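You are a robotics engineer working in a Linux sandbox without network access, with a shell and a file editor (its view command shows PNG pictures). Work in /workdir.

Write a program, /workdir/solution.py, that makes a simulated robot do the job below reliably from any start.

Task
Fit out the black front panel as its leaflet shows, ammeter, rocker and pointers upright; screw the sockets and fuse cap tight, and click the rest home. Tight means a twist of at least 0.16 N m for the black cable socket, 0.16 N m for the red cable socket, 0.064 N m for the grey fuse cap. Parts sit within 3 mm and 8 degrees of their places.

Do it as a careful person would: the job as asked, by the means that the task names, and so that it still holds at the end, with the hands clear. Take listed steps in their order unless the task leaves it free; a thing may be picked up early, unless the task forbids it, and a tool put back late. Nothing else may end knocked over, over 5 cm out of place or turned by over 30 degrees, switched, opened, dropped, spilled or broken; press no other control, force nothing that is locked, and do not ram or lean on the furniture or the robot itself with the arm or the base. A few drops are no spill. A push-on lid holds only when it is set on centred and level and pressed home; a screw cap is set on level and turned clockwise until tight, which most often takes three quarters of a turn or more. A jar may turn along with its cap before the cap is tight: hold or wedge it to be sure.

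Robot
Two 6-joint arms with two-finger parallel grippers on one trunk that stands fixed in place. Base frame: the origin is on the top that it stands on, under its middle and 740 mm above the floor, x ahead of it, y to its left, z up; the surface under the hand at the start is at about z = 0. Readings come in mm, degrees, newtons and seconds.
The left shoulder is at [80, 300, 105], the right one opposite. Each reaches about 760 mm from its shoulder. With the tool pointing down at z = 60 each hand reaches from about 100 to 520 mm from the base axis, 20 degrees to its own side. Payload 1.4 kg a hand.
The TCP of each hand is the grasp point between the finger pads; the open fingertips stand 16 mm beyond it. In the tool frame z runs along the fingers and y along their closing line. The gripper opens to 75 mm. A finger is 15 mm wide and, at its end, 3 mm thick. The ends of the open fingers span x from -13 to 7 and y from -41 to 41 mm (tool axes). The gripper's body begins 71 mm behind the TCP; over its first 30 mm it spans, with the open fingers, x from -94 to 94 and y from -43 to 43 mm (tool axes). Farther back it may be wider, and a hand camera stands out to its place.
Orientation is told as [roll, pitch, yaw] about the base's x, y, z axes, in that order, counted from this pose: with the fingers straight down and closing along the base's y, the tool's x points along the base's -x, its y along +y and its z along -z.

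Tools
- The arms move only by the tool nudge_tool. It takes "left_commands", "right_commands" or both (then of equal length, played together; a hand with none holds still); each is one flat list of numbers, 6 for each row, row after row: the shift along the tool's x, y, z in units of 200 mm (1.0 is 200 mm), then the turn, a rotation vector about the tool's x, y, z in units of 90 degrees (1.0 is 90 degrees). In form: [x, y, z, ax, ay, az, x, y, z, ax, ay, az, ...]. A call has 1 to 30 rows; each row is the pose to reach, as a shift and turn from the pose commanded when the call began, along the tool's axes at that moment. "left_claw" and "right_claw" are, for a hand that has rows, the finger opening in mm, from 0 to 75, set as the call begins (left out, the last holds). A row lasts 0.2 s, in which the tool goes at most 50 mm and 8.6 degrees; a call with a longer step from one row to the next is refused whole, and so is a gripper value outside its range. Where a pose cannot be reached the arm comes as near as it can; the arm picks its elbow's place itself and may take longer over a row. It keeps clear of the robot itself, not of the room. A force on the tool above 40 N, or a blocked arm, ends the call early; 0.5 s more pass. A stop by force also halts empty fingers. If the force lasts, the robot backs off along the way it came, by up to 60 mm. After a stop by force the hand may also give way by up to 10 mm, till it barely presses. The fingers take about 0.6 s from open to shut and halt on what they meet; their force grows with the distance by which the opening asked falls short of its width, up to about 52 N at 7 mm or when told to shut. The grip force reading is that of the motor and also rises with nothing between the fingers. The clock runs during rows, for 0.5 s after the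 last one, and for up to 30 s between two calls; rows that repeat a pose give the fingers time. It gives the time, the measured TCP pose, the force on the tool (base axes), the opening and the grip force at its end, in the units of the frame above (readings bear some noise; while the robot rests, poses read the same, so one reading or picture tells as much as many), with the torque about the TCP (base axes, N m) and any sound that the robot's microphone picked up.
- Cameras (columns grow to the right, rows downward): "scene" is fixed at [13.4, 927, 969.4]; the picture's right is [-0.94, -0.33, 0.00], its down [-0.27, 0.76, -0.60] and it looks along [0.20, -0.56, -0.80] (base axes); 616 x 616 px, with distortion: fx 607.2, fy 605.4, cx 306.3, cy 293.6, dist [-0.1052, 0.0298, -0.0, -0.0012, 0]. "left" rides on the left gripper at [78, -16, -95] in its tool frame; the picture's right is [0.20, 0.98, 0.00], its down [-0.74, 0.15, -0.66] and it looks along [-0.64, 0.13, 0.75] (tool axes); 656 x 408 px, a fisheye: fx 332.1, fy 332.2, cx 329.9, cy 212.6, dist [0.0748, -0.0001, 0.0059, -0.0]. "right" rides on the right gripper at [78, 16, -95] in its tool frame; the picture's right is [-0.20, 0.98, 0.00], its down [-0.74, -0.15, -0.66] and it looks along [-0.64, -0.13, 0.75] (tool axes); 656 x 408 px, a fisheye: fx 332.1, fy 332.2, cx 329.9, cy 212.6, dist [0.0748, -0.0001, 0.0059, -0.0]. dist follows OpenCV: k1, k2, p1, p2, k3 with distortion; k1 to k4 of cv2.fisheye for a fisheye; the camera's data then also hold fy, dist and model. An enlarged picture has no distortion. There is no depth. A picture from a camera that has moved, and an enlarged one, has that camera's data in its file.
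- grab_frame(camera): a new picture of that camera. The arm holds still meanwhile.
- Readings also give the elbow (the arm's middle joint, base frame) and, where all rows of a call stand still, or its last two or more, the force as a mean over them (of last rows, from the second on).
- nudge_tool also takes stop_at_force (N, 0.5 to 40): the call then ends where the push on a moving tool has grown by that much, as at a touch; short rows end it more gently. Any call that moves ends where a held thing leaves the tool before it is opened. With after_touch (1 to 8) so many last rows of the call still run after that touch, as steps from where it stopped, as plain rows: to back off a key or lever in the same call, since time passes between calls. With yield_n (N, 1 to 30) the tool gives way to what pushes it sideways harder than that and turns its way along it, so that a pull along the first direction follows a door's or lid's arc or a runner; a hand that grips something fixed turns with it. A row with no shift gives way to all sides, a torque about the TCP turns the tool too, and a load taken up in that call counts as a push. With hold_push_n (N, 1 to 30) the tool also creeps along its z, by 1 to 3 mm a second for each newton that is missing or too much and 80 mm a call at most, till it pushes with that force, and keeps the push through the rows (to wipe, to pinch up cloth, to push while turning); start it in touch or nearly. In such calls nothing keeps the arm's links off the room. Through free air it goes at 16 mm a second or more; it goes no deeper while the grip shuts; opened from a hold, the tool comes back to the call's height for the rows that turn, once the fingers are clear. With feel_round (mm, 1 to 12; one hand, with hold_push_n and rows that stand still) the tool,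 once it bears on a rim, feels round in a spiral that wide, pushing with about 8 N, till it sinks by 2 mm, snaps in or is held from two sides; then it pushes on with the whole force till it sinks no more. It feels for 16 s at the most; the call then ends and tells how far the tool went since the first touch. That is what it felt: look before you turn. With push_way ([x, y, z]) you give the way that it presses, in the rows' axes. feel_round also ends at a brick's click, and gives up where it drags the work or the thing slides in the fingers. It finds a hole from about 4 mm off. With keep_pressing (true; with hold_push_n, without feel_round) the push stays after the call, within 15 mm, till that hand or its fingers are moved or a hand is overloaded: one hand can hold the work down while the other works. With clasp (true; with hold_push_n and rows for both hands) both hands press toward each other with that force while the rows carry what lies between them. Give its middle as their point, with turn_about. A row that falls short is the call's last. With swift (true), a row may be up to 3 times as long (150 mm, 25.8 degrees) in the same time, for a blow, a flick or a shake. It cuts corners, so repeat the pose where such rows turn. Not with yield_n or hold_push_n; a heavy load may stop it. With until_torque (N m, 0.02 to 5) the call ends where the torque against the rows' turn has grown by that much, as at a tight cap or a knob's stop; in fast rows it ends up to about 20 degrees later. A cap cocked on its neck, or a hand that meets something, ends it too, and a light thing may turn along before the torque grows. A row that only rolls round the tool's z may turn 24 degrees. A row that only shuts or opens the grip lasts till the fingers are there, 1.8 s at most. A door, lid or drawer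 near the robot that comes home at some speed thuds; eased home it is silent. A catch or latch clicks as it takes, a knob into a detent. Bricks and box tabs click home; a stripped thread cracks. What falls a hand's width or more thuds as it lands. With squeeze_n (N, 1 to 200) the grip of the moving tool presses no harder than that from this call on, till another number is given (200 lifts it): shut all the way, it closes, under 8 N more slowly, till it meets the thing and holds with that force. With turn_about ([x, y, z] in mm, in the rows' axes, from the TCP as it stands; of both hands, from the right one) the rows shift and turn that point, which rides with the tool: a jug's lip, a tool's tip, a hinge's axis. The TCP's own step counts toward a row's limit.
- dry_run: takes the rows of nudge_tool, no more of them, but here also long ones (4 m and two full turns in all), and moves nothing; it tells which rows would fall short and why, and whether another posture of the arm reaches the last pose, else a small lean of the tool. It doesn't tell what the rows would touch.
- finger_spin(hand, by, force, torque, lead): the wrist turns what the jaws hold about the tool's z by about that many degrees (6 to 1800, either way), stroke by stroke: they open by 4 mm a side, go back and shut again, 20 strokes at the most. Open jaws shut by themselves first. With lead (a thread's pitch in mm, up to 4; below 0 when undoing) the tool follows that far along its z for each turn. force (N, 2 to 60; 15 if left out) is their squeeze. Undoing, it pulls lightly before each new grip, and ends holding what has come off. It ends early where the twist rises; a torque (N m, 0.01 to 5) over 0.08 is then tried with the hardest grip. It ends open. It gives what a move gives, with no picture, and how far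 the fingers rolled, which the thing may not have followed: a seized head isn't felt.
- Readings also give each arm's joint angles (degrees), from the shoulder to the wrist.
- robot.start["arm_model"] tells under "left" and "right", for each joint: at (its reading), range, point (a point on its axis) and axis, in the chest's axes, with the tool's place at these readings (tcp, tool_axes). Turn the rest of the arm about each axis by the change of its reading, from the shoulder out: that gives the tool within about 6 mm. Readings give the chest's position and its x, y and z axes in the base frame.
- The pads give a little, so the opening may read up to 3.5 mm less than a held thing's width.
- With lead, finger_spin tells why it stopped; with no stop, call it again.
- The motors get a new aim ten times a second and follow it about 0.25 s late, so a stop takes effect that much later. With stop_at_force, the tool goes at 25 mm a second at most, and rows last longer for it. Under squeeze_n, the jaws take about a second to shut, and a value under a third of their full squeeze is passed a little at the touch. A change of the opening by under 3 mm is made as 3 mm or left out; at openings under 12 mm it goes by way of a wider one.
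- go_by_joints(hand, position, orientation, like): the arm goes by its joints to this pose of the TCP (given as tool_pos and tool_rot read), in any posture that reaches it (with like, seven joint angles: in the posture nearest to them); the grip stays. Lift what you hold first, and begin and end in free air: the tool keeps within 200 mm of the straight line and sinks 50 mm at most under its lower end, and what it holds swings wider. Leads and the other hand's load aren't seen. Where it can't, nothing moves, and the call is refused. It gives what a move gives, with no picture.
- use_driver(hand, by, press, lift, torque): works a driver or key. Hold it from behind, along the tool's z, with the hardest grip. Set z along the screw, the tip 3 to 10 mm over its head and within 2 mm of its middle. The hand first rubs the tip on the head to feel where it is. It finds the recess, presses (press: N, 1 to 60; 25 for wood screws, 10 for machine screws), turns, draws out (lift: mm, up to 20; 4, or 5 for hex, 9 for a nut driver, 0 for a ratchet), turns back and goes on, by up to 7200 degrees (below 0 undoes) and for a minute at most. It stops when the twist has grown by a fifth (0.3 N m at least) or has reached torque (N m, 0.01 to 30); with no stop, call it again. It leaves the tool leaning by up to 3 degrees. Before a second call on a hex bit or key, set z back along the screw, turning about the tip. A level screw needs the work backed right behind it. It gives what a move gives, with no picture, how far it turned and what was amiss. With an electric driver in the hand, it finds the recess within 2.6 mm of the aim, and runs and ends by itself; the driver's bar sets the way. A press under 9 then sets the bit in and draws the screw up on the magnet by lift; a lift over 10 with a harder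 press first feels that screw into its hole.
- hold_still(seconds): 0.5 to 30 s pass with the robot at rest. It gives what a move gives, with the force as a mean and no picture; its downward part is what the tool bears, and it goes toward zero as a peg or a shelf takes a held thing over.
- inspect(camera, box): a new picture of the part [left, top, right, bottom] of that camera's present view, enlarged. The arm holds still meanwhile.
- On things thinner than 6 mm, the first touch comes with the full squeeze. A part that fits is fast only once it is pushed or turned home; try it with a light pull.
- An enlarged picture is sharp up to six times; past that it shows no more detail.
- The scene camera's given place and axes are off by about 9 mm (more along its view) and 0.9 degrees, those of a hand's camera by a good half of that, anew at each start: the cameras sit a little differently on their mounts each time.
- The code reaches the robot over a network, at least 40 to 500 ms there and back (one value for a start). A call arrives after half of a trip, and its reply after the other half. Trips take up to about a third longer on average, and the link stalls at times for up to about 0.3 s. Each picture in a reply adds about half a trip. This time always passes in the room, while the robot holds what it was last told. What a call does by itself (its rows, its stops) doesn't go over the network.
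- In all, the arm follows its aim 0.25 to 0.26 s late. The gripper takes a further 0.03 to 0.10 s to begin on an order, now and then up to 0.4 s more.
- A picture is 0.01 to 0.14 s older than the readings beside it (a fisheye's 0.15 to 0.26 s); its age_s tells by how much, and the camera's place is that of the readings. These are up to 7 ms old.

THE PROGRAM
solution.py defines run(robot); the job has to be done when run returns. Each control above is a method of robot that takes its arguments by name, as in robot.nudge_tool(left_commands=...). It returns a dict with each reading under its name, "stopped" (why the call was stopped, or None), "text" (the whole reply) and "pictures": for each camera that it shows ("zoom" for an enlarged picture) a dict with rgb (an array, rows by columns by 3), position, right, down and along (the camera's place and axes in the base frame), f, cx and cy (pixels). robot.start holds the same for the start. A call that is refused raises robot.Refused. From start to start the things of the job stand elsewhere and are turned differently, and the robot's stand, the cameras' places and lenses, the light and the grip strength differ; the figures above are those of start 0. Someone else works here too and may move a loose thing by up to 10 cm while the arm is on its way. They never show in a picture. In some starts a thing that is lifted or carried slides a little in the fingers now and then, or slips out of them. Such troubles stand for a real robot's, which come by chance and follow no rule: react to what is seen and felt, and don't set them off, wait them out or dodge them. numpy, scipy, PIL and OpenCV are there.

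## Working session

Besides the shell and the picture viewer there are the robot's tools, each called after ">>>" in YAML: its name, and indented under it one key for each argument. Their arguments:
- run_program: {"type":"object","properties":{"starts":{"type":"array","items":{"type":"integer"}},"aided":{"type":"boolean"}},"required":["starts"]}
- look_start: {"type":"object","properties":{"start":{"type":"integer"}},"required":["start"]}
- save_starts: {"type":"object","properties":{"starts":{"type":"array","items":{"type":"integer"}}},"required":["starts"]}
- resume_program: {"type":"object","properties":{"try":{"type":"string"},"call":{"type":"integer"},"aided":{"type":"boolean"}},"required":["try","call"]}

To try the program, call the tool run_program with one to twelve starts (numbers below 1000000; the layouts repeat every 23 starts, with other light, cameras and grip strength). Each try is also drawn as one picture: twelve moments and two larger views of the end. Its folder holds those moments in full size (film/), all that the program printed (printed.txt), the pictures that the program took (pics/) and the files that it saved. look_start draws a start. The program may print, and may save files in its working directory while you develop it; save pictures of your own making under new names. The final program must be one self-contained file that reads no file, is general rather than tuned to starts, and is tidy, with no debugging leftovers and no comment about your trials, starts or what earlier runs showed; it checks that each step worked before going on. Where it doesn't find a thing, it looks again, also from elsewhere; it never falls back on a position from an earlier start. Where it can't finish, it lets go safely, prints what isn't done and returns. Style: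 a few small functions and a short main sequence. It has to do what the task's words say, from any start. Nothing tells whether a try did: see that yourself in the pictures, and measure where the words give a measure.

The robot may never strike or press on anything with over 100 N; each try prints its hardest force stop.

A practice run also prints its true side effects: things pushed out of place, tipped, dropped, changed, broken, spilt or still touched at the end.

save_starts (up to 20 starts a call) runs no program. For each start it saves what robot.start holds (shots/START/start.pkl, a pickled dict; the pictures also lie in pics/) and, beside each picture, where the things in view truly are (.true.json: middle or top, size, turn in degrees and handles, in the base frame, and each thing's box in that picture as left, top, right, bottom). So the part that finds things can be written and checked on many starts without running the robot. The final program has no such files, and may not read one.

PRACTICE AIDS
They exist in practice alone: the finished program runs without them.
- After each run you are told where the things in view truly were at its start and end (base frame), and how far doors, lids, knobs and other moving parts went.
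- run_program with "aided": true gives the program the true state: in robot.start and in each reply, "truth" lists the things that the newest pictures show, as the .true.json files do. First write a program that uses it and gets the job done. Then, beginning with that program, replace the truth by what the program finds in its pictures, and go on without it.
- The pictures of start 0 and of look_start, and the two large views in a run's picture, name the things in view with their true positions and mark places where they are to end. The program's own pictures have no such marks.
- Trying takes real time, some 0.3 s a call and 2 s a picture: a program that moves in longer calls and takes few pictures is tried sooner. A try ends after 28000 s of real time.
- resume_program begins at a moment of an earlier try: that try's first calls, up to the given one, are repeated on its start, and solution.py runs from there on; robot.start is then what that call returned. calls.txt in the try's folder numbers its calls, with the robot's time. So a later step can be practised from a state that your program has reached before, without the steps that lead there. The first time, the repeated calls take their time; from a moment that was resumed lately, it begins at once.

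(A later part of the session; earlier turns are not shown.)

```bash
cd /workdir; cat dev/job.py; cat dev/main.py; cat dev/head.py; cat dev/tail.py; cat dev/e12.py
```

```text
# ---------------------------------------------------------------- handling the parts

FIRM, LOOSE = 40, 13  # squeezes: one that holds a part fast, one that lets it swing


class Fitting:
    """The work on one part, from the table to its seat."""

    def __init__(self, bench, part):
        self.bench, self.arm, self.part = bench, bench.arm, part
        self.held, self.sure, self.seated, self.snaps = None, False, False, bench.arm.snaps
        self.misses = self.presses = self.turned = self.steps = 0  # steps: those taken with the present hold
        self.home, self.fix = bench.seat(part), np.eye(4)  # fix: from the plan to what is seen at the seat

    @property
    def pose(self):
        return self.arm.pose @ self.held

    def take(self):
        arm, bench, part = self.arm, self.bench, self.part
        seen = bench.find(part)
        plan = Plan(bench, part)
        grasp = plan.choose(seen, self.misses)
        arm.travel(hover(grasp.tool), left_claw=grasp.opening)
        tool = bench.confirm(part) @ inv(seen) @ grasp.tool
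        arm.move(tool @ shift(z=-22), 2.5)
        arm.move(tool, 1.5, 5)
        off = inv(arm.pose) @ tool
        note("grasp off", six(inv(off)))
        if part.slim and plan.askew(grasp.held) and plan.onward(grasp.held) < np.inf:
            self.pinch()
        else:
            arm.grip(0, squeeze_n=FIRM)
        if arm.width < 4 and bench.floor(part.middle(seen)):
            bench.blanks.append(part.middle(seen))
        self.held, self.steps = shift(off[0, 3], 0, off[2, 3]) @ grasp.held, 0
        arm.move(hover(tool))
        self.check()

    def pinch(self):
        """Shuts the fingers lightly; on a thin thing they often overshoot, and then try anew."""
        arm = self.arm
        for attempt in range(5):
            if attempt:
                arm.grip(arm.width + 8)
            arm.grip(0, squeeze_n=LOOSE)
            if arm.heed(arm.robot.hold_still(seconds=1))["left_grip_force"] < 1.5 * LOOSE:
                break

    def check(self, swings=(0, -14, 14)):
        """Measures how the part lies in the fingers, between which it may have slid or swung."""
        arm, part = self.arm, self.part
        if arm.width < 4:
            raise Mishap("it is not in the hand")
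        view, tool = arm.look(part.middle(self.pose), 60), arm.pose
        patch = Patch(view, part.middle(self.pose), part.shape.radius + 25)
        holds = [shift(z=out) @ turn(z=twist) @ swung(self.held, swing)
                 for out, twist, swing in product((0, -4, 4), (0, -18, 18, -36, 36), swings)]
        seeds = sorted((patch.match(part.shape, tool @ held, tool[:3, :2].T, 7) for held in holds),
                       key=lambda pair: -pair[0])
        fits = [fit(view, part.shape, start, (2, 2, 2, 2, 4, 2), tool, (3, 2, 1.3, 0.8, 0.5, 0.4))
                for start in (tool @ holds[0], *(seed for _, seed in seeds[:6]))]
        pose, support = max(fits, key=lambda pair: pair[1] + 0.05 * (pair is fits[0]))
        pose = oriented(view, part, pose)
        note("in hand", six(inv(self.pose) @ pose), support, "lean", lean_of(inv(arm.pose) @ pose), "pad", apply(inv(pose) @ arm.pose, (0, 0, PAD)))
        show(view, part.shape, pose, part)
        self.sure = support > 0.3
        if self.sure:
            self.held = inv(tool) @ pose

    def let_go(self):
        """Eases any push, opens the fingers and draws them back."""
        arm = self.arm
        arm.slide(arm.pose)
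        arm.grip(arm.width + 12)
        self.held = None
        arm.move(hover(arm.pose))

    def put_down(self):
        arm = self.arm
        _, tool, rest = Plan(self.bench, self.part).stopover(self.held)
        if tool is None:
            raise Mishap("there is no room to set it down")
        arm.travel(shift(z=20) @ tool)
        arm.move(shift(z=7) @ tool, 2)
        arm.slide(shift(z=-4) @ tool)
        note("down off", six(inv(tool) @ arm.pose), "at", self.part.middle(rest), rest[2, 2])
        self.bench.places[self.part] = rest
        self.let_go()

    def fold(self, wall):
        """Swings a slim part in line with the fingers, by the panel's lower edge as a lever."""
        arm, lean = self.arm, lean_of(self.held)
        outside, under, risen, beside = folding(self.part, wall, self.held)
        arm.travel(shift(z=15) @ outside)
        arm.move(outside, 1.5)
        push = wall[:3, :3] * min(4 + 0.6 * arm.reply["left_grip_force"], 16)
        arm.slide(under, pushing(risen, risen[:3, 3], push @ (-0.15, 0, 0.35)))
        for _ in range(4):
            lag = (risen - arm.pose)[2, 3]
            if lag > 3:
                arm.slide(shift(z=min(lag, 10)) @ arm.aim)
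        note("half", apply(inv(wall) @ arm.pose, (0, 0, PAD)), np.degrees(np.arcsin(-arm.pose[2, 0])), arm.reply["left_grip_force"])
        arm.slide(pushing(beside, beside[:3, 3], push @ (-1, 0, 0)))
        note("folded", apply(inv(wall) @ arm.pose, (0, 0, PAD)), np.degrees(np.arcsin(-arm.pose[2, 0])))
        arm.slide(shift(*25 * wall[:3, 0]) @ beside, step=12)
        arm.grip(0, squeeze_n=FIRM)
        self.held = swung(self.held, -lean)
        self.check((0, *range(-28, 50, 8)))

    def bring(self, plan):
        """Holds the part over its seat, and measures both from there."""
        arm, bench, part = self.arm, self.bench, self.part
        _, home = plan.dock(self.held)
        arm.travel(shift(z=part.travel + 14) @ home @ inv(self.held))
        self.check()
        view = arm.look()
        view.screen(part.shape, self.pose)
        panel, support = fit(view, PANEL, bench.panel, (2, 2, 2, 0.5, 0.5, 0.5), reaches=(3, 2, 1.5, 1, 0.5, 0.5))
        note("local", apply(inv(bench.panel) @ panel, part.seat) - part.seat, six(inv(bench.panel) @ panel)[3:], support)
        if support > 0.4:
            self.fix = panel @ inv(bench.panel)
        self.home = self.fix @ home

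    def enter(self, plan):
        """Dips one edge of the part in, draws it to the wall, rights it and lets it sink."""
        arm, part, rim = self.arm, self.part, shift(z=self.part.travel) @ self.home
        angle = plan.dip(self.home, self.held, 137 * self.misses)
        way = (rim @ turn(z=angle))[:3, 0] * (-1 if part.cup else 1)
        aside, pull = (5.0, 4.0) if part.square else (1.0, 1.8) if part.cup else (2.0, 1.8)

        def at(out, up, tilt=0, twist=0, down=0, drag=0):
            pose = shift(*way * out) @ shift(z=up) @ rim @ turn(z=twist) @ tipped(angle, tilt)
            return pushing(pose @ inv(self.held), pose[:3, 3], (0, 0, -down) - drag * way)

        def height():
            return (self.pose - rim)[2, 3]

        arm.move(at(aside, 9, part.dip), 1.0)
        note("above", angle, six(inv(rim) @ self.pose))
        arm.slide(at(aside, -5, part.dip))
        note("dipped", angle, six(inv(rim) @ self.pose))
        up = height()
        arm.slide(at(aside, up, part.dip, down=2.5), at(0, up, part.dip, down=2.5, drag=pull),
                  at(0, up - 2, down=3, drag=pull),
                  *(at(0, up - 3, -1, twist, 3.5, 0.7 * pull) for twist in (2.5, -2.5, 0)))
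        note("wiggled", angle, six(inv(rim) @ self.pose))
        for _ in range(4):
            up = height()
            arm.slide(*(at(0, up - 3, 0, twist, 4) for twist in (1.5, -1.5, 0)))
            note("sunk", angle, six(inv(rim) @ self.pose))
            if up - height() < 2 or height() < 4 - part.travel:
                break
        arm.slide(at(0, height(), down=1))
        note("eased", angle, six(inv(rim) @ self.pose))
        if height() > -part.travel / 2 or norm((self.pose - rim)[:2, 3]) > 4:
            arm.slide(shift(z=12 - height()) @ arm.pose)
            raise Mishap("it did not go in")
        self.seated = True
        self.bench.places.pop(part, None)
        self.let_go()

    def press(self):
        """Presses the part with the shut fingers, harder each time; tells whether it is home."""
        arm, tool = self.arm, self.fix @ Plan(self.bench, self.part).press(self.presses)
        top = apply(self.home, (0, 0, self.part.height))
        self.presses += 1
        arm.travel(shift(z=22) @ tool, left_claw=0)
        arm.move(shift(z=12) @ tool, 1.5)
        arm.slide(shift(z=-6) @ tool)
        note("touch", six(inv(tool) @ arm.pose))
        touch, forces = shift(z=(arm.pose - tool)[2, 3]) @ tool, [2]
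        for force in (20, 27, 33, 38):
            forces = [*np.arange(forces[-1], force, 1.5), force, force]
            arm.follow([pushing(touch, top, (0, 0, -f)) for f in forces], True)
            note("pressed", force, six(inv(tool) @ arm.pose))
            if arm.snaps > self.snaps:
                break
        arm.follow([pushing(touch, top, (0, 0, -f)) for f in np.arange(force, 0, -5)] + [shift(z=12) @ touch], True)
        arm.move(hover(tool))
        return arm.snaps > self.snaps or not self.part.catch and self.sits()

    def screw(self):
        """Turns the part clockwise, stroke by stroke; tells whether it ran down its thread and got tight."""
        arm, part, opening = self.arm, self.part, self.part.widths[0] + 14
        arc = [self.fix @ T for T in Plan(self.bench, part).arc(opening)]
        note("arc", len(arc))
        arm.travel(hover(arc[0]), left_claw=opening)
        arm.move(arc[0] @ shift(z=-18), 2)
        for _ in range(160 // len(arc) + 2):
            arm.move(arc[0], 1.5)
            arm.grip(0, squeeze_n=FIRM)
            if abs(arm.width - part.widths[0]) > 4:
                break
            for k in range(3, len(arc), 3):
                arm.follow([pushing(T, T[:3, 3], (0, 0, -4)) for T in arc[k - 2:k + 1]], True)
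                if self.twist > part.twist + 0.04:
                    break
            self.turned += 8 * k
            note("stroke", k, self.twist, six(inv(arc[k]) @ arm.pose))
            if self.twist > part.twist + 0.04 and self.snug(min(8 * (len(arc) - k - 1), 24)):
                self.let_go()
                return self.turned > 180
            arm.slide(arm.pose)
            arm.grip(opening)
            arm.follow(arc[k::-1])
        self.let_go()
        return False

    @property
    def twist(self):
        return self.arm.reply["left_torque"][2]

    def snug(self, room):
        """Turns on in small steps with the hardest grip, till the twist is clear of the asked one and of friction."""
        arm, start, enough = self.arm, self.arm.aim, 1.6 * self.part.twist + 0.16
        for angle in np.arange(0, room, 1.5):
            if self.twist < enough:
                arm.follow([start @ turn(z=angle)] * 3, True, left_claw=0, squeeze_n=200)
                note("snug", angle, self.twist)
        return self.twist >= enough

    def sits(self):
        """Looks whether the part is in its seat."""
        arm, part = self.arm, self.part
        arm.travel(gaze(part.middle(self.home), 190), left_claw=75)
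        view = arm.look(part.middle(self.home), 50)
        view.screens.append((PANEL, self.fix @ self.bench.panel))
        pose, support = fit(view, part.shape, self.home, (1, 1, 3, 2, 2, 3), reaches=(3, 2, 1, 0.5, 0.4))
        note("seen", six(inv(self.home) @ pose), support)
        show(view, part.shape, pose, part)
        return support > 0.3 and norm((pose - self.home)[:2, 3]) < 3

    def advance(self):
        """Takes the next step; tells whether the part is home and fast."""
        part = self.part
        if self.seated:
            if self.screw() if part.twist else self.press():
                return True
            self.seated = self.sits()
            raise Mishap("it is not fast")
        if self.held is None:
            self.take()
        plan = Plan(self.bench, part)
        self.steps += 1
        if self.steps > 4 or not self.sure or plan.onward(self.held) >= plan.stopover(self.held)[0]:
            self.put_down()
        elif plan.askew(self.held):
            self.fold(plan.wall(self.held)[1])
        else:
            self.bring(plan)
            if not plan.askew(self.held):
                self.enter(plan)
        return False

    def recover(self):
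        """Gets the hand clear after a mishap, and notes whether it still holds the part."""
        arm = self.arm
        self.misses += 1
        if self.seated:
            self.held = None
            arm.grip(arm.width + 12)
        arm.follow([shift(z=up) @ arm.pose for up in (10, 25, 25, 25)])
        if self.held is not None and arm.width < 4:
            place = self.part.middle(self.pose)
            self.bench.places[self.part] = self.part.resting(*place[:2], 0, (0, 0), self.bench.floor(place))
            self.held = None
            self.seated = norm((place - self.home[:3, 3])[:2]) < 12 and self.sits()

    def complete(self):
        """Works the part home, trying again after each mishap; tells whether it got there."""
        for _ in range(60):
            try:
                if self.advance():
                    self.bench.loose.remove(self.part)
                    return True
            except FAULTS as fault:
                note("MISHAP", fault)
                print(f"Setback with the {self.part.name}: {fault}")
                with suppress(*FAULTS):
                    self.recover()
                if self.misses > 14 or isinstance(fault, Lost):
                    break
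        if self.held is not None:
            with suppress(*FAULTS):
                self.put_down()
        return False
# ---------------------------------------------------------------- the job


def run(robot):
    arm, left = Arm(robot), PARTS
    try:
        bench = Bench(arm, find_panel(arm))
        bench.survey()
        left = bench.loose
        while left and Fitting(bench, left[0]).complete():
            pass
    except FAULTS as fault:
        print(f"Stopped: {fault}")
    with suppress(*FAULTS):
        arm.travel(downward(FOOT + (240, 0, 70), 0), left_claw=75)
    print("Not fitted: " + ", ".join(part.name for part in left) if left else "The panel is fitted out.")
"""Fits out the front panel with the left arm and its hand camera.

The arm's errors are calibrated on the panel, and the parts are found by matching their shapes.
Each part is then taken, measured in the fingers, regripped if it lies askew, set into its seat,
and pressed till it clicks or screwed till it is tight.
"""
import pickle, time
np.set_printoptions(precision=2, suppress=True, linewidth=200)
LOG = open('log.txt', 'w'); RECS = []; CALLS = []; T0 = time.time()
def note(*a):
    print(f'[{time.time()-T0:5.0f}]', *[round(float(x), 2) if isinstance(x, (float, np.floating)) else x for x in a], file=LOG, flush=True)
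def extra(r): return ' / '.join(l for l in r['text'].split('\n') if l and not l.startswith(('left_', 'right_', 'chest', 'clock', 'left joints allow', 'right joints allow')))
class Spy:
    def __init__(s, robot): s.robot = robot; s.start = robot.start; s.Refused = robot.Refused; s.n = 0
    def __getattr__(s, name):
        def f(**k):
            r = getattr(s.robot, name)(**k); s.n += 1
            CALLS.append((s.n, name, k, {a: b for a, b in r.items() if a != 'pictures'})); pickle.dump(CALLS, open('calls.pkl', 'wb'))
            o = {a: b for a, b in k.items() if a not in ('left_commands', 'camera', 'hand')}
            if name in ('inspect', 'grab_frame'): note(f'#{s.n}', name)
            elif name == 'dry_run': note(f'#{s.n}', name, r['text'][:150])
            else: note(f'#{s.n}', name[:6], len(k.get('left_commands', [])) // 6, o or '', 't', r['clock'], r['left_tool_pos'], 'F', r['left_ft_force'], 'Tz', r['left_torque'][2], 'w', r['left_width'], r['left_grip_force'], extra(r))
            return r
        return f
_look = Arm.look
def look(self, *a, **k):
    v = _look(self, *a, **k)
    RECS.append(dict(n=self.robot.n, lens={k: x for k, x in v.lens.items() if k != 'rgb'}, camera=v.camera, pose=self.pose, read=self.read, width=self.width, errors=self.errors, tag=getattr(self, 'tag', '')))
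    pickle.dump(RECS, open('recs.pkl', 'wb'))
    return v
Arm.look = look
def truths(robot):
    t = robot.start['truth']
    if isinstance(t, dict): t = [x for v in t.values() for x in (v['things'] if isinstance(v, dict) else v)]
    return {x['name']: x for x in t}
SHOWN = [0]
def show(view, shape, pose, part, more=()):
    im = view.lens['rgb']; u = view.pixels(apply(pose, shape.corners)); c = (u.min(0) + u.max(0)) / 2
    h = max(np.ptp(u, axis=0).max() * 0.85, 30); s = 150 / h
    M = np.array([[s, 0, 150 - s * c[0]], [0, s, 150 - s * c[1]]])
    im = cv2.warpAffine(im, M, (300, 300), flags=cv2.INTER_CUBIC)
    for sh, T in [(shape, pose), *more]:
        for p in view.edges(sh, T)[1]: cv2.circle(im, tuple(np.round((M[:, :2] @ p + M[:, 2]) * 16).astype(int)), 10, (255, 0, 255), -1, cv2.LINE_AA, 4)
    SHOWN[0] += 1
    cv2.imwrite(f"s{RECS[-1]['n']:03d}_{part.name.replace(' ', '')}.png", np.ascontiguousarray(im[..., ::-1]))
_check = Fitting.check
def check(self, *a):
    prior = self.held; _check(self, *a); RECS[-1].update(prior=prior, held=self.held, part=self.part.name); pickle.dump(RECS, open('recs.pkl', 'wb'))
Fitting.check = check
def keep(bench, **more):
    ix = PARTS.index
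    pickle.dump(dict(panel=bench.panel, errors=bench.arm.errors, sightings=bench.arm.sightings, loose=[ix(p) for p in bench.loose],
                     places={ix(p): T for p, T in bench.places.items()}, clutter=bench.things, leaflet=bench.leaflet, guesses=[(a, ix(p), T) for a, p, T in bench.guesses], **more), open(f'state{bench.arm.robot.n:03d}.pkl', 'wb'))
def restore(robot, blob):
    import base64
    d = pickle.loads(base64.b64decode(blob)); arm = Arm.__new__(Arm)
    arm.snaps = 0; arm.robot, arm.errors, arm.sightings = robot, d['errors'], d['sightings']; arm.heed(robot.start)
    arm.lens = robot.grab_frame(camera='left')['pictures']['left']; arm.mount = inv(arm.read) @ read_camera(arm.lens)
    bench = Bench(arm, d['panel']); bench.loose = [PARTS[i] for i in d['loose']]
    bench.places = {PARTS[i]: T for i, T in d['places'].items()}; bench.things = d['clutter']; bench.more = d; bench.leaflet = d['leaflet']; arm.snaps = 0
    bench.guesses = [(a, PARTS[i], T) for a, i, T in d.get('guesses', [])]
    return bench
import traceback
def job(bench, parts):
    for part in parts:
        note('=====', part.name); keep(bench); w = Fitting(bench, part)
        try:
            ok = w.complete()
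            note('DONE' if ok else 'FAILED', part.name, w.misses)
            if ok and part.mark: w.sits()
        except Exception: note('CRASH', traceback.format_exc()[-700:].replace('\n', ' ')); ok = False; bench.arm.grip(60)
        if not ok: bench.loose.remove(part)
def run(robot):
    robot = Spy(robot); arm = Arm(robot)
    panel = find_panel(arm); note('PANEL', six(panel), arm.errors)
    bench = Bench(arm, panel); bench.survey(); keep(bench)
    job(bench, list(PARTS))
    arm.travel(downward(FOOT + (240, 0, 70), 0), left_claw=75)
```

```bash
cd /workdir; cat dev/arm.py dev/parts.py
```

```text
# ---------------------------------------------------------------- the arm

# What the readings miss: joint offsets (6), sag (4), the camera's seat (6), the foot's seat (3).
USUAL_ERRORS = np.r_[np.zeros(6), 0.04, 0.04, 0.55, 0.4, np.zeros(9)]
ERROR_SPREADS = np.r_[0.01, 0.5, 0.5, 3, 3, 3, 0.04, 0.04, 0.25, 0.25,
                      6, 6, 6, 0.3, 0.3, 0.3, 2, 0.3, 0.3]
CAMERA = np.array([78, -16, -95])
CRUISE = 140
ROW = np.array([200, 200, 200, 90, 90, 90])


class Mishap(Exception):
    """A step did not go as it should."""


class Lost(Mishap):
    """A thing is nowhere to be seen."""


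FAULTS = Mishap, ValueError, cv2.error  # the last two: a picture from which nothing can be reckoned


def bend(q, errors):
    return errors[:6] + np.r_[0, errors[6:10], 0] * loads(q)


def footing(errors):
    return motion([0, 0, *errors[16:], 0])


def true_tool(read, errors):
    q = joints_for(read)
    return footing(errors) @ tool_at(q + bend(q, errors))


def line(a, b, step=45.0, angle=7.5, least=0):
    """Poses from a (left out) straight to b."""
    v = six(inv(a) @ b)
    n = int(max(norm(v[:3]) / step, norm(v[3:]) / angle, least)) + 1
    return [a @ motion(v * k / n) for k in range(1, n + 1)]


def path(stops, *steps):
    return [T for a, b in zip(stops, stops[1:]) for T in line(a, b, *steps)]


def raised(T, fence=np.inf):
    """The joint angles of a pose at cruising height, over T or as near as reach and a fence allow."""
    up = shift(z=max(CRUISE - T[2, 3], 0)) @ T
    out = np.r_[T[:2, 3] - FOOT[:2], 0]
    for share in np.linspace(0, 1, 11):
        pose = shift(*out * share * (300 / norm(out) - 1)) @ up
        q = joints_for(pose)
        if 30 < q[2] < 150 and pose[0, 3] < fence and (norm(out) > 200 or share > 0.35):
            break
    return np.clip(q, LOWEST + 5, HIGHEST - 5)


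def gaze(target, distance, lean=0, side=0, spin=0):
    """A tool pose with the target in the camera's clear view, nearer or leaning more if need be."""
    for nearer, more in np.ndindex(12, 8):
        T = shift(*target) @ turn(z=heading(target - FOOT)) @ turn(y=-lean - 3 * more)
        aim = CAMERA + max(distance - 12 * nearer, 170) * np.array([-0.4, 0.1, 0.91])
        T = T @ turn(x=side) @ turn(z=spin) @ DOWN @ shift(*-aim)
        q = joints_for(T)
        if slack_of(q) > 5 and q[1] > -48:
            return T
    return tool_at(raised(downward(target, heading(target - FOOT))))


class Arm:
    """The left arm, addressed by where its fingers truly are."""

    def __init__(self, robot):
        self.robot, self.errors, self.sightings, self.snaps = robot, USUAL_ERRORS, [], 0
        self.fence = np.inf  # the hand cruises on the near side of this x
        self.lens = robot.start["pictures"]["left"]
        self.mount = inv(read_tool(robot.start)) @ read_camera(self.lens)
        self.heed(robot.start)

    def heed(self, reply):
        self.reply, self.width = reply, reply["left_width"]
        self.read = self.sent = read_tool(reply)
        self.snaps += len(re.findall("heard:.*(?:snap|click)", reply["text"]))
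        return reply

    @property
    def pose(self):
        return true_tool(self.read, self.errors)

    @property
    def aim(self):
        """Where the tool would be if nothing held it up."""
        return true_tool(self.sent, self.errors)

    @property
    def camera(self):
        return self.pose @ self.mount @ motion(self.errors[10:16])

    @property
    def stand(self):
        """The pose of the robot's stand: the readings hold true amid the work space, and the errors shift it."""
        middle = downward((350, 300, 60), 0)
        return shift(*(true_tool(middle, self.errors) - middle)[:2, 3])

    @property
    def upper_arm(self):
        return self.stand @ links(joints_for(self.read))[1]

    def orders(self, poses):
        """The poses to ask for so that the tool truly gets to the given ones."""
        joints = [joints_for(inv(footing(self.errors)) @ T) for T in poses]
        return [tool_at(np.clip(q - bend(q, self.errors), LOWEST + 1, HIGHEST - 1)) for q in joints]

    def rows(self, orders):
        return np.ravel([six(inv(self.sent) @ T) / ROW for T in orders]).tolist()

    def follow(self, poses, touching=False, **options):
        """Runs through poses and tells whether it stopped early, as asked.

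        In touch the soft arm lags behind its aim, which is then kept."""
        orders = self.orders(poses)
        while orders:
            steps = path([self.sent, *orders], 49, 8.5)
            steps, orders = steps[:30], steps[30:]
            try:
                stop = self.heed(self.robot.nudge_tool(left_commands=self.rows(steps), **options))["stopped"]
            except self.robot.Refused as refusal:
                raise Mishap(refusal) from refusal
            if stop and "asked" in stop:
                return True
            if stop:
                raise Mishap(stop)
            if touching:
                self.sent = steps[-1]
        return False

    def slide(self, *stops, step=5, **options):
        """Goes slowly through poses, in touch with something."""
        self.follow(path([self.aim, *stops], step, 3) + [stops[-1]], True, **options)

    def grip(self, opening, **options):
        self.follow([self.aim] * 3, True, left_claw=float(min(opening, 75)), **options)

    def move(self, goal, within=np.inf, step=25):
        """Goes straight to a pose, then trims what the soft joints leave over."""
        lag = np.eye(4)
        for limit in (16, 10, 5):
            swing = abs(joints_for(goal) - joints_for(self.aim))[:3].max()
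            self.follow(line(self.aim, goal, step, least=int(swing / 3)) + [goal])
            gap, lag = norm(self.pose[:3, 3] - goal[:3, 3]), inv(self.pose) @ goal @ lag
            if gap < within:
                return
            if gap > limit:
                self.sent = self.read @ lag
                raise Mishap("the hand is held up")

    def travel(self, goal, **options):
        """Goes up to cruising height, across and down to a pose."""
        stops = [joints_for(self.aim), raised(self.aim, self.fence), raised(goal, self.fence), joints_for(goal)]
        joints = [q for a, b in zip(stops, stops[1:]) for q in np.linspace(a, b, int(abs(b - a).max() / 5) + 2)[1:]]
        self.follow([*map(tool_at, joints), goal], **options)

    def can_reach(self, opening, *poses):
        """Asks the robot about a way down through poses near its own body, where it would stop short."""
        if all(norm(T[:2, 3] - FOOT[:2]) > 230 and norm(T[:2, 3]) > 260 for T in poses):
            return True
        if abs(self.width - opening) > 3:
            self.grip(opening)
        orders = self.orders([tool_at(raised(poses[0], self.fence)), *poses])
        return not re.search("row [2-9]", self.robot.dry_run(left_commands=self.rows(orders))["text"])

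    def look(self, target=None, radius=45):
        """The hand camera's whole view, or an enlarged one of a ball round the target."""
        if target is None:
            picture = self.robot.grab_frame(camera="left")["pictures"]["left"]
        else:
            point, size = apply(inv(self.camera), target), np.array(self.lens["rgb"].shape[1::-1])
            half = np.clip(self.lens["f"] * radius / norm(point), 55, 200)
            middle = np.clip(to_pixels(self.lens, point), half, size - half)
            box = [int(v) for v in (*(middle - half), *(middle + half))]
            picture = self.robot.inspect(camera="left", box=box)["pictures"]["zoom"]
        self.read = read_camera(picture) @ inv(self.mount)
        fingers = [(FINGERS[side], self.pose @ shift(y=side * self.width / 2)) for side in FINGERS]
        return View(picture, self.camera, fingers)

    def calibrate(self, panel):
        """Fits the arm's errors to all sightings of the panel and returns the panel's pose."""
        def misfit(x):
            errors, back = x[3:], inv(upright(*x[:3], PANEL_TOP))
            mount = self.mount @ motion(errors[10:16])
            gaps = [six(inv(seen) @ back @ true_tool(read, errors) @ mount)
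                    for read, seen in self.sightings]
            return np.r_[np.ravel(np.array(gaps) / (0.6, 0.6, 0.5, 0.15, 0.15, 0.15)),
                         (errors - USUAL_ERRORS) / ERROR_SPREADS]

        start = np.r_[panel[:2, 3], heading(panel[:, 0]), self.errors]
        x = least_squares(misfit, start, loss="soft_l1", ftol=1e-4).x
        self.errors = x[3:]
        return upright(*x[:3], PANEL_TOP)
# ---------------------------------------------------------------- the parts


@dataclass(eq=False)
class Part:
    """A part's own frame has its origin under its middle, z up and x to the panel's top."""

    name: str
    shape: Shape
    seat: tuple          # its origin in the panel's frame when it is home
    travel: float        # how far it goes in from the first touch
    grip: float          # the height at which the pads take it
    widths: tuple        # across its y and x there; one width if it is round
    rests: tuple         # the tilts in which it lies still, the usual ones first
    usual: int = 1       # how many of those are usual
    mark: tuple = ()     # points that are light and points that are darker when it is upright
    lean: int = 15       # the most that the tool may lean from its axis to fit it
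    slim: bool = False   # it can be swung round between the pads
    dip: float = 9.0     # how far it is tilted to find its hole
    cup: bool = False    # it goes over its seat, not into it
    twist: float = 0.0   # N m, if it is screwed in
    catch: bool = True   # it clicks when it is pressed home

    @property
    def square(self):
        return len(self.widths) > 1

    @property
    def height(self):
        return self.shape.corners[:, 2].max()

    def middle(self, pose):
        return apply(pose, self.shape.middle)

    def resting(self, x, y, yaw, tilt, floor=0.0):
        T = upright(0, 0, yaw) @ turn(*tilt) @ shift(*-self.shape.middle)
        return shift(x, y, floor - apply(T, self.shape.corners)[:, 2].min()) @ T

    def lies(self, x, y, tilt, floor):
        """The poses in which it may lie at a place with a tilt, as far as they look different."""
        symmetry = 360 if 0 < max(tilt) < 180 else 90 * len(set(self.widths)) * self.square
        return [self.resting(x, y, yaw, tilt, floor) for yaw in range(0, symmetry or 1, 15)]


def stroke(x0, x1, ys, z):
    return [(x, y, z) for x in np.linspace(x0, x1, 6) for y in ys]


def lens(colour, y):
    shape = Shape([("dark", lathe((7.9, 0), (9.8, 1), (9.8, 13.1))), (None, lathe((15.7, 13.1), (15.7, 15.2))),
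                   (colour, lathe((13.8, 15.2), (13.8, 25.5), (11.3, 28.2), (3, 29.9)))], step=0.8)
    return Part(f"{colour} lens", shape, (72, y, -12.5), 12.5, 23.5, (14,), ((0, 95), (0, 0)), slim=True, dip=12)


def knob(colour, size, top, y):
    body = 0.85 * size
    shape = Shape([("dark", lathe((size, 0), (size, 3.2))),
                   ("dark", lathe((body, 3.2), (body, 18), (0.77 * size, 20.4))),
                   (colour, lathe((top, 20.4), (top, 21.2)))],
                  [oblong(top / 2, 2.6, 21.6, top / 4 + 1)], step=0.8)
    mark = stroke(2, top / 2 - 3, [0], 21.6), stroke(2, top / 2 - 3, (-2.6, 2.6), 21.2)
    return Part(f"{colour} knob", shape, (-2, y, 3), 12, 11, (body,), ((0, 0), (0, 99), (0, 180)), mark=mark, cup=True)


def socket(name, colour, y):
    shape = Shape([("yellow", lathe((22, 0), (22, 15))), (colour, lathe((36.3, 15), (36.3, 17.1))),
                   (colour, lathe((33.4, 17.1), (33.4, 30.9))), ("yellow", lathe((16.7, 30.9), (16.7, 32.6)))],
                  [circle(11, 33.3, n=24)], step=1)
    return Part(name, shape, (-75, y, -15), 15, 24, (33.4,), ((0, 0), (0, 65), (0, 95), (0, 180)), lean=0, twist=0.16)


METER = Shape([("dark", block(44, 44, 0, 22)),
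               ("pale", np.vstack([block(49, 49, 22, 34.6), block(52, 49, 23, 33.1), block(49, 52, 23, 33.1)]))],
              [oblong(45.5, 46, 34.8, -0.3), oblong(10, 46, 34.8, -18)])
KEY = shift(z=31.8) @ turn(y=5.7)
ROCKER = Shape([("dark", block(27, 19, 0, 18)), ("dark", block(32, 24, 18, 28)),
                ("red", np.vstack([oblong(25, 17, 28), apply(KEY, oblong(25, 17, 0))]))], step=1)
FUSE = Shape([("metal", lathe((8, 0), (10, 1), (10, 9))), ("pale", lathe((9.5, 9), (9.5, 29.5))),
              ("metal", lathe((10, 29.5), (10, 37))), (None, lathe((10, 37), (8, 38)))], step=0.8)
CAP = Shape([("dark", lathe((21.6, 0), (21.6, 19.4)))], step=0.8)

PARTS = [  # in the leaflet's order
    Part("ammeter", METER, (68, 45, -22), 22, 28, (52, 52), ((0, 0), (0, 81), (0, 180)),
         mark=(stroke(15, 21, (-18, 0, 18), 35), stroke(-21, -15, (-18, 0, 18), 35)), dip=7),
    Part("rocker", ROCKER, (2, -62, -18), 18, 23.5, (24, 32), ((0, 0), (82, 0), (90, 0), (0, 82), (0, 90), (0, 180)), 2,
         mark=(stroke(-7.5, -4.5, (-2.8, 2.8), 32.5), stroke(4.5, 7.5, (-2.8, 2.8), 31.3)), dip=11),
    lens("green", -22), lens("yellow", -64),
    socket("black socket", "dark", 60), socket("red socket", "red", -60),
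    Part("fuse", FUSE, (-75, 0, -16.5), 24.5, 31, (10,), ((0, 0), (0, 90)), slim=True, dip=12, catch=False),
    Part("fuse cap", CAP, (-75, 0, 8), 14, 12, (21.6,), ((0, 0), (0, 90)), lean=0, dip=6, cup=True, twist=0.064),
    knob("red", 36, 25.4, 54), knob("blue", 28, 19.4, -4)]
```

```bash
cd /workdir; cat dev/vis.py dev/match.py dev/models.py; cat tmp/q10.py tmp/q11.py
```

```text
# ---------------------------------------------------------------- shapes


def circle(diameter, z, x=0.0, y=0.0, n=32):
    a = np.linspace(0, 2 * np.pi, n, endpoint=False)
    return np.c_[x + diameter / 2 * np.cos(a), y + diameter / 2 * np.sin(a), np.full(n, z)]


def oblong(length, width, z, x=0.0, y=0.0):
    return np.array([[x + i * length / 2, y + j * width / 2, z]
                     for i, j in ((1, 1), (-1, 1), (-1, -1), (1, -1))])


def lathe(*rings):
    return np.vstack([circle(*ring) for ring in rings])


def block(length, width, low, high, x=0.0, y=0.0):
    return np.vstack([oblong(length, width, z, x, y) for z in (low, high)])


def trace(a, b, step):
    """Points along the line from a to b, each with the line's direction."""
    n = max(1, round(norm(b - a) / step))
    points = a + np.outer((np.arange(n) + 0.5) / n, b - a)
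    return np.c_[points, np.tile((b - a) / norm(b - a), (n, 1))]


class Shape:
    """Coloured convex solids, with outlines and white strokes drawn on faces that look up."""

    def __init__(self, solids, outlines=(), strokes=(), step=1.5):
        self.solids, self.corners = solids, np.vstack([points for _, points in solids])
        self.middle = (self.corners.min(0) + self.corners.max(0)) / 2
        self.radius = norm(self.corners - self.middle, axis=1).max()
        self.planes, edges = [], []
        for _, points in solids:
            hull = ConvexHull(points)
            self.planes.append(np.unique(hull.equations.round(4), axis=0))
            normal = hull.equations[:, :3]
            for face, k in np.ndindex(*hull.neighbors.shape):
                other = hull.neighbors[face, k]
                bend = normal[face] @ normal[other]
                if other > face and bend < 0.9999:
                    ends = points[np.delete(hull.simplices[face], k)]
                    edges += [[*s, *normal[face], *normal[other], bend < 0.85, 0]
                              for s in trace(*ends, step)]
        sides = [(a, b, 0) for loop in outlines for a, b in zip(loop, np.roll(loop, 1, 0))]
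        for a, b, white in sides + [(a, b, 1) for a, b in np.array(strokes, float)]:
            edges += [[*s, 0, 0, 1, 0, 0, 1, 1, white] for s in trace(a, b, step)]
        self.edges = np.array(edges)

    def hits(self, eye, points, margin=0.0):
        """For each solid, the share of the way from eye to each point at which it is met."""
        found = []
        for planes in self.planes:
            rate = (points - eye) @ planes[:, :3].T + 1e-12
            share = -(planes[:, :3] @ eye + planes[:, 3] - margin) / rate
            enter = np.where(rate < 0, share, 0).max(1)
            found.append(np.where(enter < np.where(rate > 0, share, 9).min(1), enter, np.inf))
        return np.array(found)

    def seen_edges(self, eye):
        e = self.edges
        one, other = (((eye - e[:, :3]) * e[:, k:k + 3]).sum(1) > 0 for k in (6, 9))
        e = e[(one != other) | (one & (e[:, 12] > 0))]
        return e[self.hits(eye, e[:, :3], -0.05).min(0) > 1]


# ---------------------------------------------------------------- pictures


def to_pixels(lens, points):
    """Where points, given in the camera's own axes, appear in its picture."""
    side = norm(points[..., :2], axis=-1, keepdims=True) + 1e-9
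    if "dist" in lens:
        angle = np.arctan2(side, points[..., 2:])
        radius = angle * np.polyval([*lens["dist"][3::-1], 1], angle ** 2)
    else:
        radius = side / np.maximum(points[..., 2:], 1e-3)
    focal = lens["f"], lens.get("fy", lens["f"])
    return points[..., :2] / side * radius * focal + (lens["cx"], lens["cy"])


class View:
    """A picture, the pose of its camera and the (shape, pose) pairs that block its sight."""

    def __init__(self, picture, camera, screens=()):
        self.lens, self.camera, self.screens = picture, camera, []
        self.floor = 0.0  # the height of the top that it looks at
        self.rgb = cv2.GaussianBlur(picture["rgb"].astype(np.float32), (0, 0), 0.7)
        self.clear = np.pad(np.ones(np.subtract(self.rgb.shape[:2], 2), np.float32), 1)
        for shape, pose in screens:
            self.screen(shape, pose)

    def screen(self, shape, pose):
        self.screens.append((shape, pose))
        self.cover(shape, pose)

    def cover(self, shape, pose):
        """Strikes what a shape hides out of the map of clear pixels."""
        for _, points in shape.solids:
            points = apply(inv(self.camera) @ pose, points)
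            chords = np.linspace(points[:, None], points[None], 9).reshape(-1, 3)
            chords = chords[chords[:, 2] > 0.2 * norm(chords, axis=1)]
            if len(chords):
                hull = cv2.convexHull(np.int32(to_pixels(self.lens, chords)))
                cv2.fillConvexPoly(self.clear, hull, 0)
                cv2.polylines(self.clear, [hull], True, 0, int(self.lens["f"] / 60))

    @property
    def table(self):
        """The colour of the table: that of most of the plain, lighter pixels."""
        rgb = self.rgb[::6, ::6][self.clear[::6, ::6] > 0]
        light = rgb.min(1)
        return np.median(rgb[light >= np.percentile(light, 40)], 0)

    def pixels(self, points):
        return to_pixels(self.lens, apply(inv(self.camera), points))

    def sample(self, pixels, image=None):
        maps = pixels.astype(np.float32)
        return cv2.remap(self.rgb if image is None else image, maps[..., 0], maps[..., 1],
                         cv2.INTER_LINEAR, borderMode=cv2.BORDER_REPLICATE)

    def shows(self, points):
        u = self.pixels(points)
        seen = ((u > 3) & (u < np.array(self.rgb.shape[1::-1]) - 4)).all(1)
        for shape, pose in self.screens:
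            back = inv(pose)
            seen &= shape.hits(apply(back, self.camera[:3, 3]), apply(back, points), 1.5).min(0) > 1
        return seen

    def edges(self, shape, pose):
        """Visible edge points of a shape, their pixels, normals and which are white strokes."""
        e = shape.seen_edges((inv(pose) @ self.camera)[:3, 3])
        e = e[self.shows(apply(pose, e[:, :3]))]
        u = self.pixels(apply(pose, e[:, :3]))
        along = self.pixels(apply(pose, e[:, :3] + 0.1 * e[:, 3:6])) - u
        across = along[:, ::-1] * (1, -1) / (norm(along, axis=1, keepdims=True) + 1e-9)
        return e[:, :3], u, across, e[:, 13] > 0

    def scale(self, pose):
        """Pixels to the millimetre at a pose."""
        return self.lens["f"] / norm(pose[:3, 3] - self.camera[:3, 3])


def match_edges(view, shape, pose, reach):
    """Looks across each visible edge, up to reach mm, for where the picture has it."""
    points, u, across, white = view.edges(shape, pose)
    if len(points) < 8:
        return None
    scale = view.scale(pose)
    span = max(reach * scale, 2.0)
    steps = np.arange(-int(2 * span + 3 * scale) - 8, int(2 * span + 3 * scale) + 9) / 2
    profile = np.sqrt(view.sample(u[:, None] + steps[:, None] * across[:, None]) + 10)
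    blur = 2 * max(0.8, span / 10)
    strength = norm(gaussian_filter1d(profile, blur, 1, order=1), axis=2) * blur
    line = gaussian_filter1d(profile.min(2), 2 * max(0.6, 0.4 * scale), 1)
    line -= grey_opening(line, size=(1, int(2 * max(6, 3.5 * scale)) | 1))
    strength[white] = line[white] / 2
    left, peak, right = strength[:, :-2], strength[:, 1:-1], strength[:, 2:]
    steps = steps[1:-1]
    peaks = peak * ((peak >= left) & (peak > right) & (abs(steps) <= span))
    best = np.arange(len(u)), (np.sqrt(peaks) * np.exp(-(steps / span) ** 2)).argmax(1)
    bulge = (right - left)[best] / np.maximum(2 * peak - left - right, 1e-6)[best]
    offset = steps[best[1]] + np.clip(bulge, -1, 1) / 4
    weight = peaks[best] ** 2 / (peaks[best] ** 2 + 0.25 ** 2)
    return points, across, (u * across).sum(1) + offset, weight, max(span / 4, 0.5)


def align(view, shape, start, slack, tries=1500):
    """The pose near start whose white strokes best cover the picture's, by a narrowing search."""
    rng, size = np.random.default_rng(0), view.scale(start)
    grey = np.sqrt(view.rgb.min(2) + 10)
    ground = cv2.morphologyEx(grey, cv2.MORPH_OPEN, np.ones((int(max(6, 4 * size)) | 1,) * 2))
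    marks = (grey - ground > 1) & (ground < 0.85 * np.percentile(grey, 95))
    gap = cv2.distanceTransform((~marks).astype(np.uint8), cv2.DIST_L2, 3) / size
    for width in (1, 0.5, 0.3, 0.2, 0.12, 0.07, 0.04):
        points, u, _, white = view.edges(shape, start)
        if white.sum() < 8:
            break
        slopes = np.array([view.pixels(apply(start @ motion(probe), points[white])) - u[white]
                           for probe in np.eye(6) * 0.01]) / 0.01
        moves = rng.normal(size=(tries, 6)) * slack * width
        moves[0] = 0
        far = view.sample(u[white] + np.tensordot(moves, slopes, 1), gap)
        start = start @ motion(moves[np.minimum(far, 1 + 5 * width).mean(1).argmin()])
    return start


def fit(view, shape, start, slack, axes=np.eye(4), reaches=(2, 1.3, 0.8, 0.5, 0.4)):
    """Lays a shape onto a picture's edges, near start (slack: six spreads along and about axes).

    Returns its pose and the share of its visible edges that the picture bears out."""
    pivot = shift(*apply(start, shape.middle) - axes[:3, 3]) @ axes
    x, support, local = np.zeros(6), 0.0, inv(pivot) @ start
    for reach in reaches:
        matches = match_edges(view, shape, pivot @ motion(x) @ local, reach)
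        if matches is None:
            return start, 0.0
        points, across, aim, weight, spread = matches
        errors = np.array([(view.pixels(apply(pivot @ motion(x + probe) @ local, points))
                            * across).sum(1) - aim for probe in np.eye(7, 6, -1) * 0.01]) / spread
        error, slope = errors[0], (errors[1:] - errors[0]).T / 0.01
        prior, change = np.diag(10 / np.square(slack)), np.zeros(6)
        for _ in range(6):
            trust = weight / (1 + (error + slope @ change) ** 2)
            change = -np.linalg.solve((slope.T * trust) @ slope + prior,
                                      (slope.T * trust) @ error + prior @ x)
        x += change
        support = np.mean(weight * (abs(error + slope @ change) < 2))
    return pivot @ motion(x) @ local, support
# ---------------------------------------------------------------- recognising parts

HUES = {"red": 2, "yellow": 46, "green": 138, "blue": 224}
PANEL_SHADE = 0.42  # how light the panel is beside the table


def ramp(value, zero, one):
    return np.clip((value - zero) / (one - zero), 0, 1)


def colour_maps(rgb):
    """How well each pixel, given relative to the table's colour, suits each colour's name."""
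    red, green, blue = np.moveaxis(rgb, -1, 0)
    hue, top = heading((2 * red - green - blue, 1.732 * (green - blue))), rgb.max(-1)
    vivid = ramp((top - rgb.min(-1)) / (top + 0.15), 0.14, 0.3)
    maps = {name: vivid * ramp(abs(wrap(hue - own)), 32, 16) for name, own in HUES.items()}
    maps["dark"] = (1 - vivid) * ramp(top, 0.72, 0.5)
    maps["pale"] = 1 - vivid - maps["dark"]
    maps["metal"] = (1 - vivid) * ramp(top, 0.95, 0.82) * ramp(top, 0.2, 0.35)
    maps["round"] = maps["pale"] * ramp(top, 1.3, 1.15)
    return maps


def edge_maps(image, faint):
    """Two maps that hold each edge's direction, and its strength up to one."""
    dx, dy = (cv2.Sobel(image, -1, *order, scale=1 / 8) for order in ((1, 0), (0, 1)))
    power = (dx * dx + dy * dy).sum(2) + faint ** 2
    return (dx * dx - dy * dy).sum(2) / power, (2 * dx * dy).sum(2) / power


class Patch:
    """The piece of a view round a point, set square to the line of sight."""

    def __init__(self, view, point, radius):
        self.view, self.eye, sight = view, view.camera[:3, 3], point - view.camera[:3, 3]
        side = np.cross(view.camera[:3, 1], sight)
        self.axes = np.array([a / norm(a) for a in (side, np.cross(sight, side), sight)])
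        self.fine = np.clip(0.8 * view.scale(shift(*point)), 0.8, 1.6)
        self.focal, self.half = self.fine * norm(sight), int(radius * self.fine)
        steps = np.arange(-2 * self.half, 2 * self.half + 1) / (2 * self.fine)
        pixels = view.pixels(point + np.dstack(np.meshgrid(steps, steps)) @ self.axes[:2])
        self.rgb = cv2.pyrDown(view.sample(pixels))
        self.clear = view.sample(pixels[::2, ::2], view.clear)
        ground = np.vstack([self.rgb[self.clear > 0.5], view.table])
        if view.floor < PANEL_TOP - 1:
            light = view.table * np.clip(np.percentile((ground / view.table).min(1), 65), 0.6, 1.5)
        else:
            light = np.median(ground, 0) / PANEL_SHADE
        self.rgb /= np.float32(light)
        self.colours = colour_maps(self.rgb)
        if view.floor:
            self.colours["round"][:] = 0.8
        self.edges = edge_maps(np.sqrt(self.rgb + 0.05), 0.022)

    def pixels(self, points):
        local = (points - self.eye) @ self.axes.T
        return local[..., :2] / local[..., 2:] * self.focal + self.half

    def paint(self, shape, pose):
        """A small picture of a shape, as one mask for each colour, and that picture's corner."""
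        u, level = self.pixels(apply(pose, shape.corners)), apply(inv(pose), self.eye)[2]
        corner = np.floor(u.min(0) - 4 * self.fine)
        size = np.ceil(u.max(0) + 4 * self.fine - corner).astype(int)
        names = list(dict.fromkeys(colour for colour, _ in shape.solids))
        label = np.zeros(size[::-1] * 3, np.uint8)
        for colour, points in sorted(shape.solids, key=lambda s: -abs(s[1][:, 2].mean() - level)):
            hull = np.int32(16 * (3 * (self.pixels(apply(pose, points)) - corner) + 1))
            cv2.fillConvexPoly(label, cv2.convexHull(hull), 1 + names.index(colour), shift=4)
        return {name: cv2.resize(np.float32(label == k), size, interpolation=cv2.INTER_AREA)
                for k, name in enumerate(["round", *names])}, corner

    def match(self, shape, pose, axes, reach=25):
        """How well a shape suits the patch, and its best pose, slid along two given axes."""
        masks, corner = self.paint(shape, pose)
        if max(masks["round"].shape) > len(self.rgb):
            return 0.0, pose

        def total(image, mask):
            return cv2.matchTemplate(np.float32(image * self.clear), mask, cv2.TM_CCORR)

        def mean(found, mask, unseen):
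            spare = 0.1 * mask.sum() + 12 * self.fine
            return (found + unseen * spare) / (total(1, mask) + spare)

        drawn = edge_maps(cv2.GaussianBlur(np.dstack(list(masks.values())), (0, 0), 0.6), 0.25)
        outline = mean(sum(map(total, self.edges, drawn)), np.hypot(*drawn), 0)
        rim = cv2.dilate(1 - masks["round"], np.ones((int(7 * self.fine) | 1,) * 2))
        masks["round"] *= rim
        colours = [mean(total(self.colours[name], mask), mask, 0.6)
                   for name, mask in masks.items() if name]
        score = outline * (np.mean(colours, 0) + np.min(colours, 0)) / 2
        rows, columns = np.indices(score.shape)
        near = np.hypot(columns - corner[0], rows - corner[1]) < reach * self.fine
        _, best, _, place = cv2.minMaxLoc(score * near)
        middle = apply(pose, shape.middle)
        slope = self.pixels(middle + axes) - self.pixels(middle)
        return best, shift(*np.linalg.solve(slope.T, place - corner) @ axes) @ pose
PANEL_TOP = 50.0


def panel_shape():
    dots = [(-2 + r * np.cos(a), y + r * np.sin(a)) for y, r in ((54, 22), (-4, 18))
            for a in np.radians(np.arange(-120, 121, 24))] + [(-103, 60), (-103, -60)]
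    strokes = [((x - i, y - j, 0), (x + i, y + j, 0)) for x, y in dots
               for i, j in ((0.1, 0), (0, 0.1))]
    strokes += [((x, -82, 0), (x, 82, 0)) for x in (108.7, -34.8)]
    strokes += [((-28, y, 0), (102, y, 0)) for y in (88.8, -88.8)]
    outlines = [circle(20.3, 0, 72, y, 16) for y in (-22, -64)]
    return Shape([("dark", block(230, 190, -20, 0))], outlines, strokes, step=4)


def finger_shape(side):
    sections = [(16, -4.5, 7, 0, 3), (-10, -27.5, 7.3, 0.5, 7), (-33, -45, 9, 1, 11),
                (-56, -94, 11, 0, 25), (-80, -94, 11, 0, 27)]
    rings = [[(x, side * y, z) for x in s[:2] for y in s[2:]] for z, *s in sections]
    return Shape([("dark", np.array(a + b, float)) for a, b in zip(rings, rings[1:])])


PANEL = panel_shape()
# The panel with its base, clamps, shafts and fuse holder, and the rack beside it, in the panel's frame.
FIXTURE = Shape([(None, points) for points in (
    block(230, 190, -20, 0), block(262, 231, -50, -40), block(141, 37, -50, -36, y=-170),
    block(8, 8, 0, 16, -2, 54), block(8, 8, 0, 15, -2, -4), block(16, 16, 0, 8, -75),
    *(block(21, 22, -40, 5, x, y) for x in (-95, 95) for y in (-101, 101)))], step=50)
# The left arm's foot and the trunk, in the base frame.
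STAND = Shape([(None, block(74, 204, 0, 5, 60, 300)), (None, lathe((70, 0), (70, 130)) + FOOT * (1, 1, 0)),
               (None, lathe((120, 0), (120, 400)))], step=50)
SHOULDER = Shape([(None, lathe((120, 60), (120, 170)) + FOOT * (1, 1, 0))], step=50)
UPPER_ARM = Shape([(None, block(66, 66, 0, 264))], step=50)
HOLE = Shape([(None, lathe((22, 0), (22, 1)))], step=50)
FINGERS = {side: finger_shape(side) for side in (1, -1)}
import sys; A=sys.argv[1:]; sys.argv=['x']
exec(open('/workdir/dev/u2.py').read())
OUT=[]
for d in sorted(sum((glob.glob(f'runs/{a}') for a in A[1:]),[])):
  run=d.split('/')[1]
  recs=pickle.load(open(f'runs/{run}/recs.pkl','rb'))
  R=[r for r in recs if 'prior' in r]
  V={v.n:v for v in views_of(run,final=False,only=[r['n'] for r in R])}
  last=None
  for r in R:
    v=V[r['n']];part=[p for p in PARTS if p.name==r['part']][0];tool=r['pose'];prior=r['prior']
    fold=part.slim and abs(lean_of(prior))<0.01 and last is not None and lean_of(last['held'])>25
    last=r
    swings=(0,*range(-28,50,8)) if fold else (0,-14,14)
    patch=Patch(v,part.middle(tool@prior),part.shape.radius+25);starts=[tool@prior];t0=time.time()
    for swing in swings:
        holds=[shift(z=o)@turn(z=t)@swung(prior,swing) for o,t in product((0,-4,4),(0,-18,18,-36,36) if part.square else (0,))]
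        seeds=sorted((patch.match(part.shape,tool@h,tool[:3,:2].T,7) for h in holds),key=lambda p:-p[0])
        starts+=[s for _,s in seeds[:2]]
    fits=[fit(v,part.shape,s,(2,2,2,2,4,2),tool,(3,2,1.3,.8,.5,.4)) for s in starts]
    OUT.append(dict(run=run,n=r['n'],part=part.name,fold=fold,prior=prior,old=r['held'],fits=[(inv(tool)@T,s) for T,s in fits],t=time.time()-t0,z=tool[2,3]))
pickle.dump(OUT,open(A[0],'wb'))
import sys; sys.argv=['x']
exec(open('/workdir/dev/u2.py').read())
D=sum((pickle.load(open(f,'rb')) for f in glob.glob('tmp/q10?.pkl')),[])
print(len(D),'time',np.mean([d['t'] for d in D if d['fold']]),np.mean([d['t'] for d in D if not d['fold']]))
def diff(p,a,b):
    return norm(apply(a,(0,0,0))-apply(b,(0,0,0))), np.degrees(np.arccos(min(a[:3,2]@b[:3,2],1)))
import collections
cnt=collections.Counter();tot=collections.Counter()
for d in D:
    F=d['fits'];pick=lambda b:max(F,key=lambda f:f[1]+b*(f is F[0]))
    a,b=pick(.05),pick(.12);k=(d['part'],d['fold']);tot[k]+=1
    da=diff(0,a[0],d['old']);db=diff(0,a[0],b[0])
    if da[0]>1.5 or da[1]>4 or db[0]>1.5 or db[1]>4:
        cnt[k]+=1
        if not d['fold']: print(d['run'][:3],d['run'][9:],d['n'],d['part'],f"prior {lean_of(d['prior']):.0f} old {lean_of(d['old']):.0f} | keep {lean_of(F[0][0]):.0f} {F[0][1]:.2f} | best {lean_of(a[0]):.0f} {a[1]:.2f} d {da[0]:.1f} dk {diff(0,a[0],F[0][0])[0]:.1f}")
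print({k:(cnt[k],tot[k]) for k in tot})
print('fold',[(round(lean_of(d['old'])),round(lean_of(max(d['fits'],key=lambda f:f[1])[0])),round(float(max(f[1] for f in d['fits'])),2)) for d in D if d['fold']])
```

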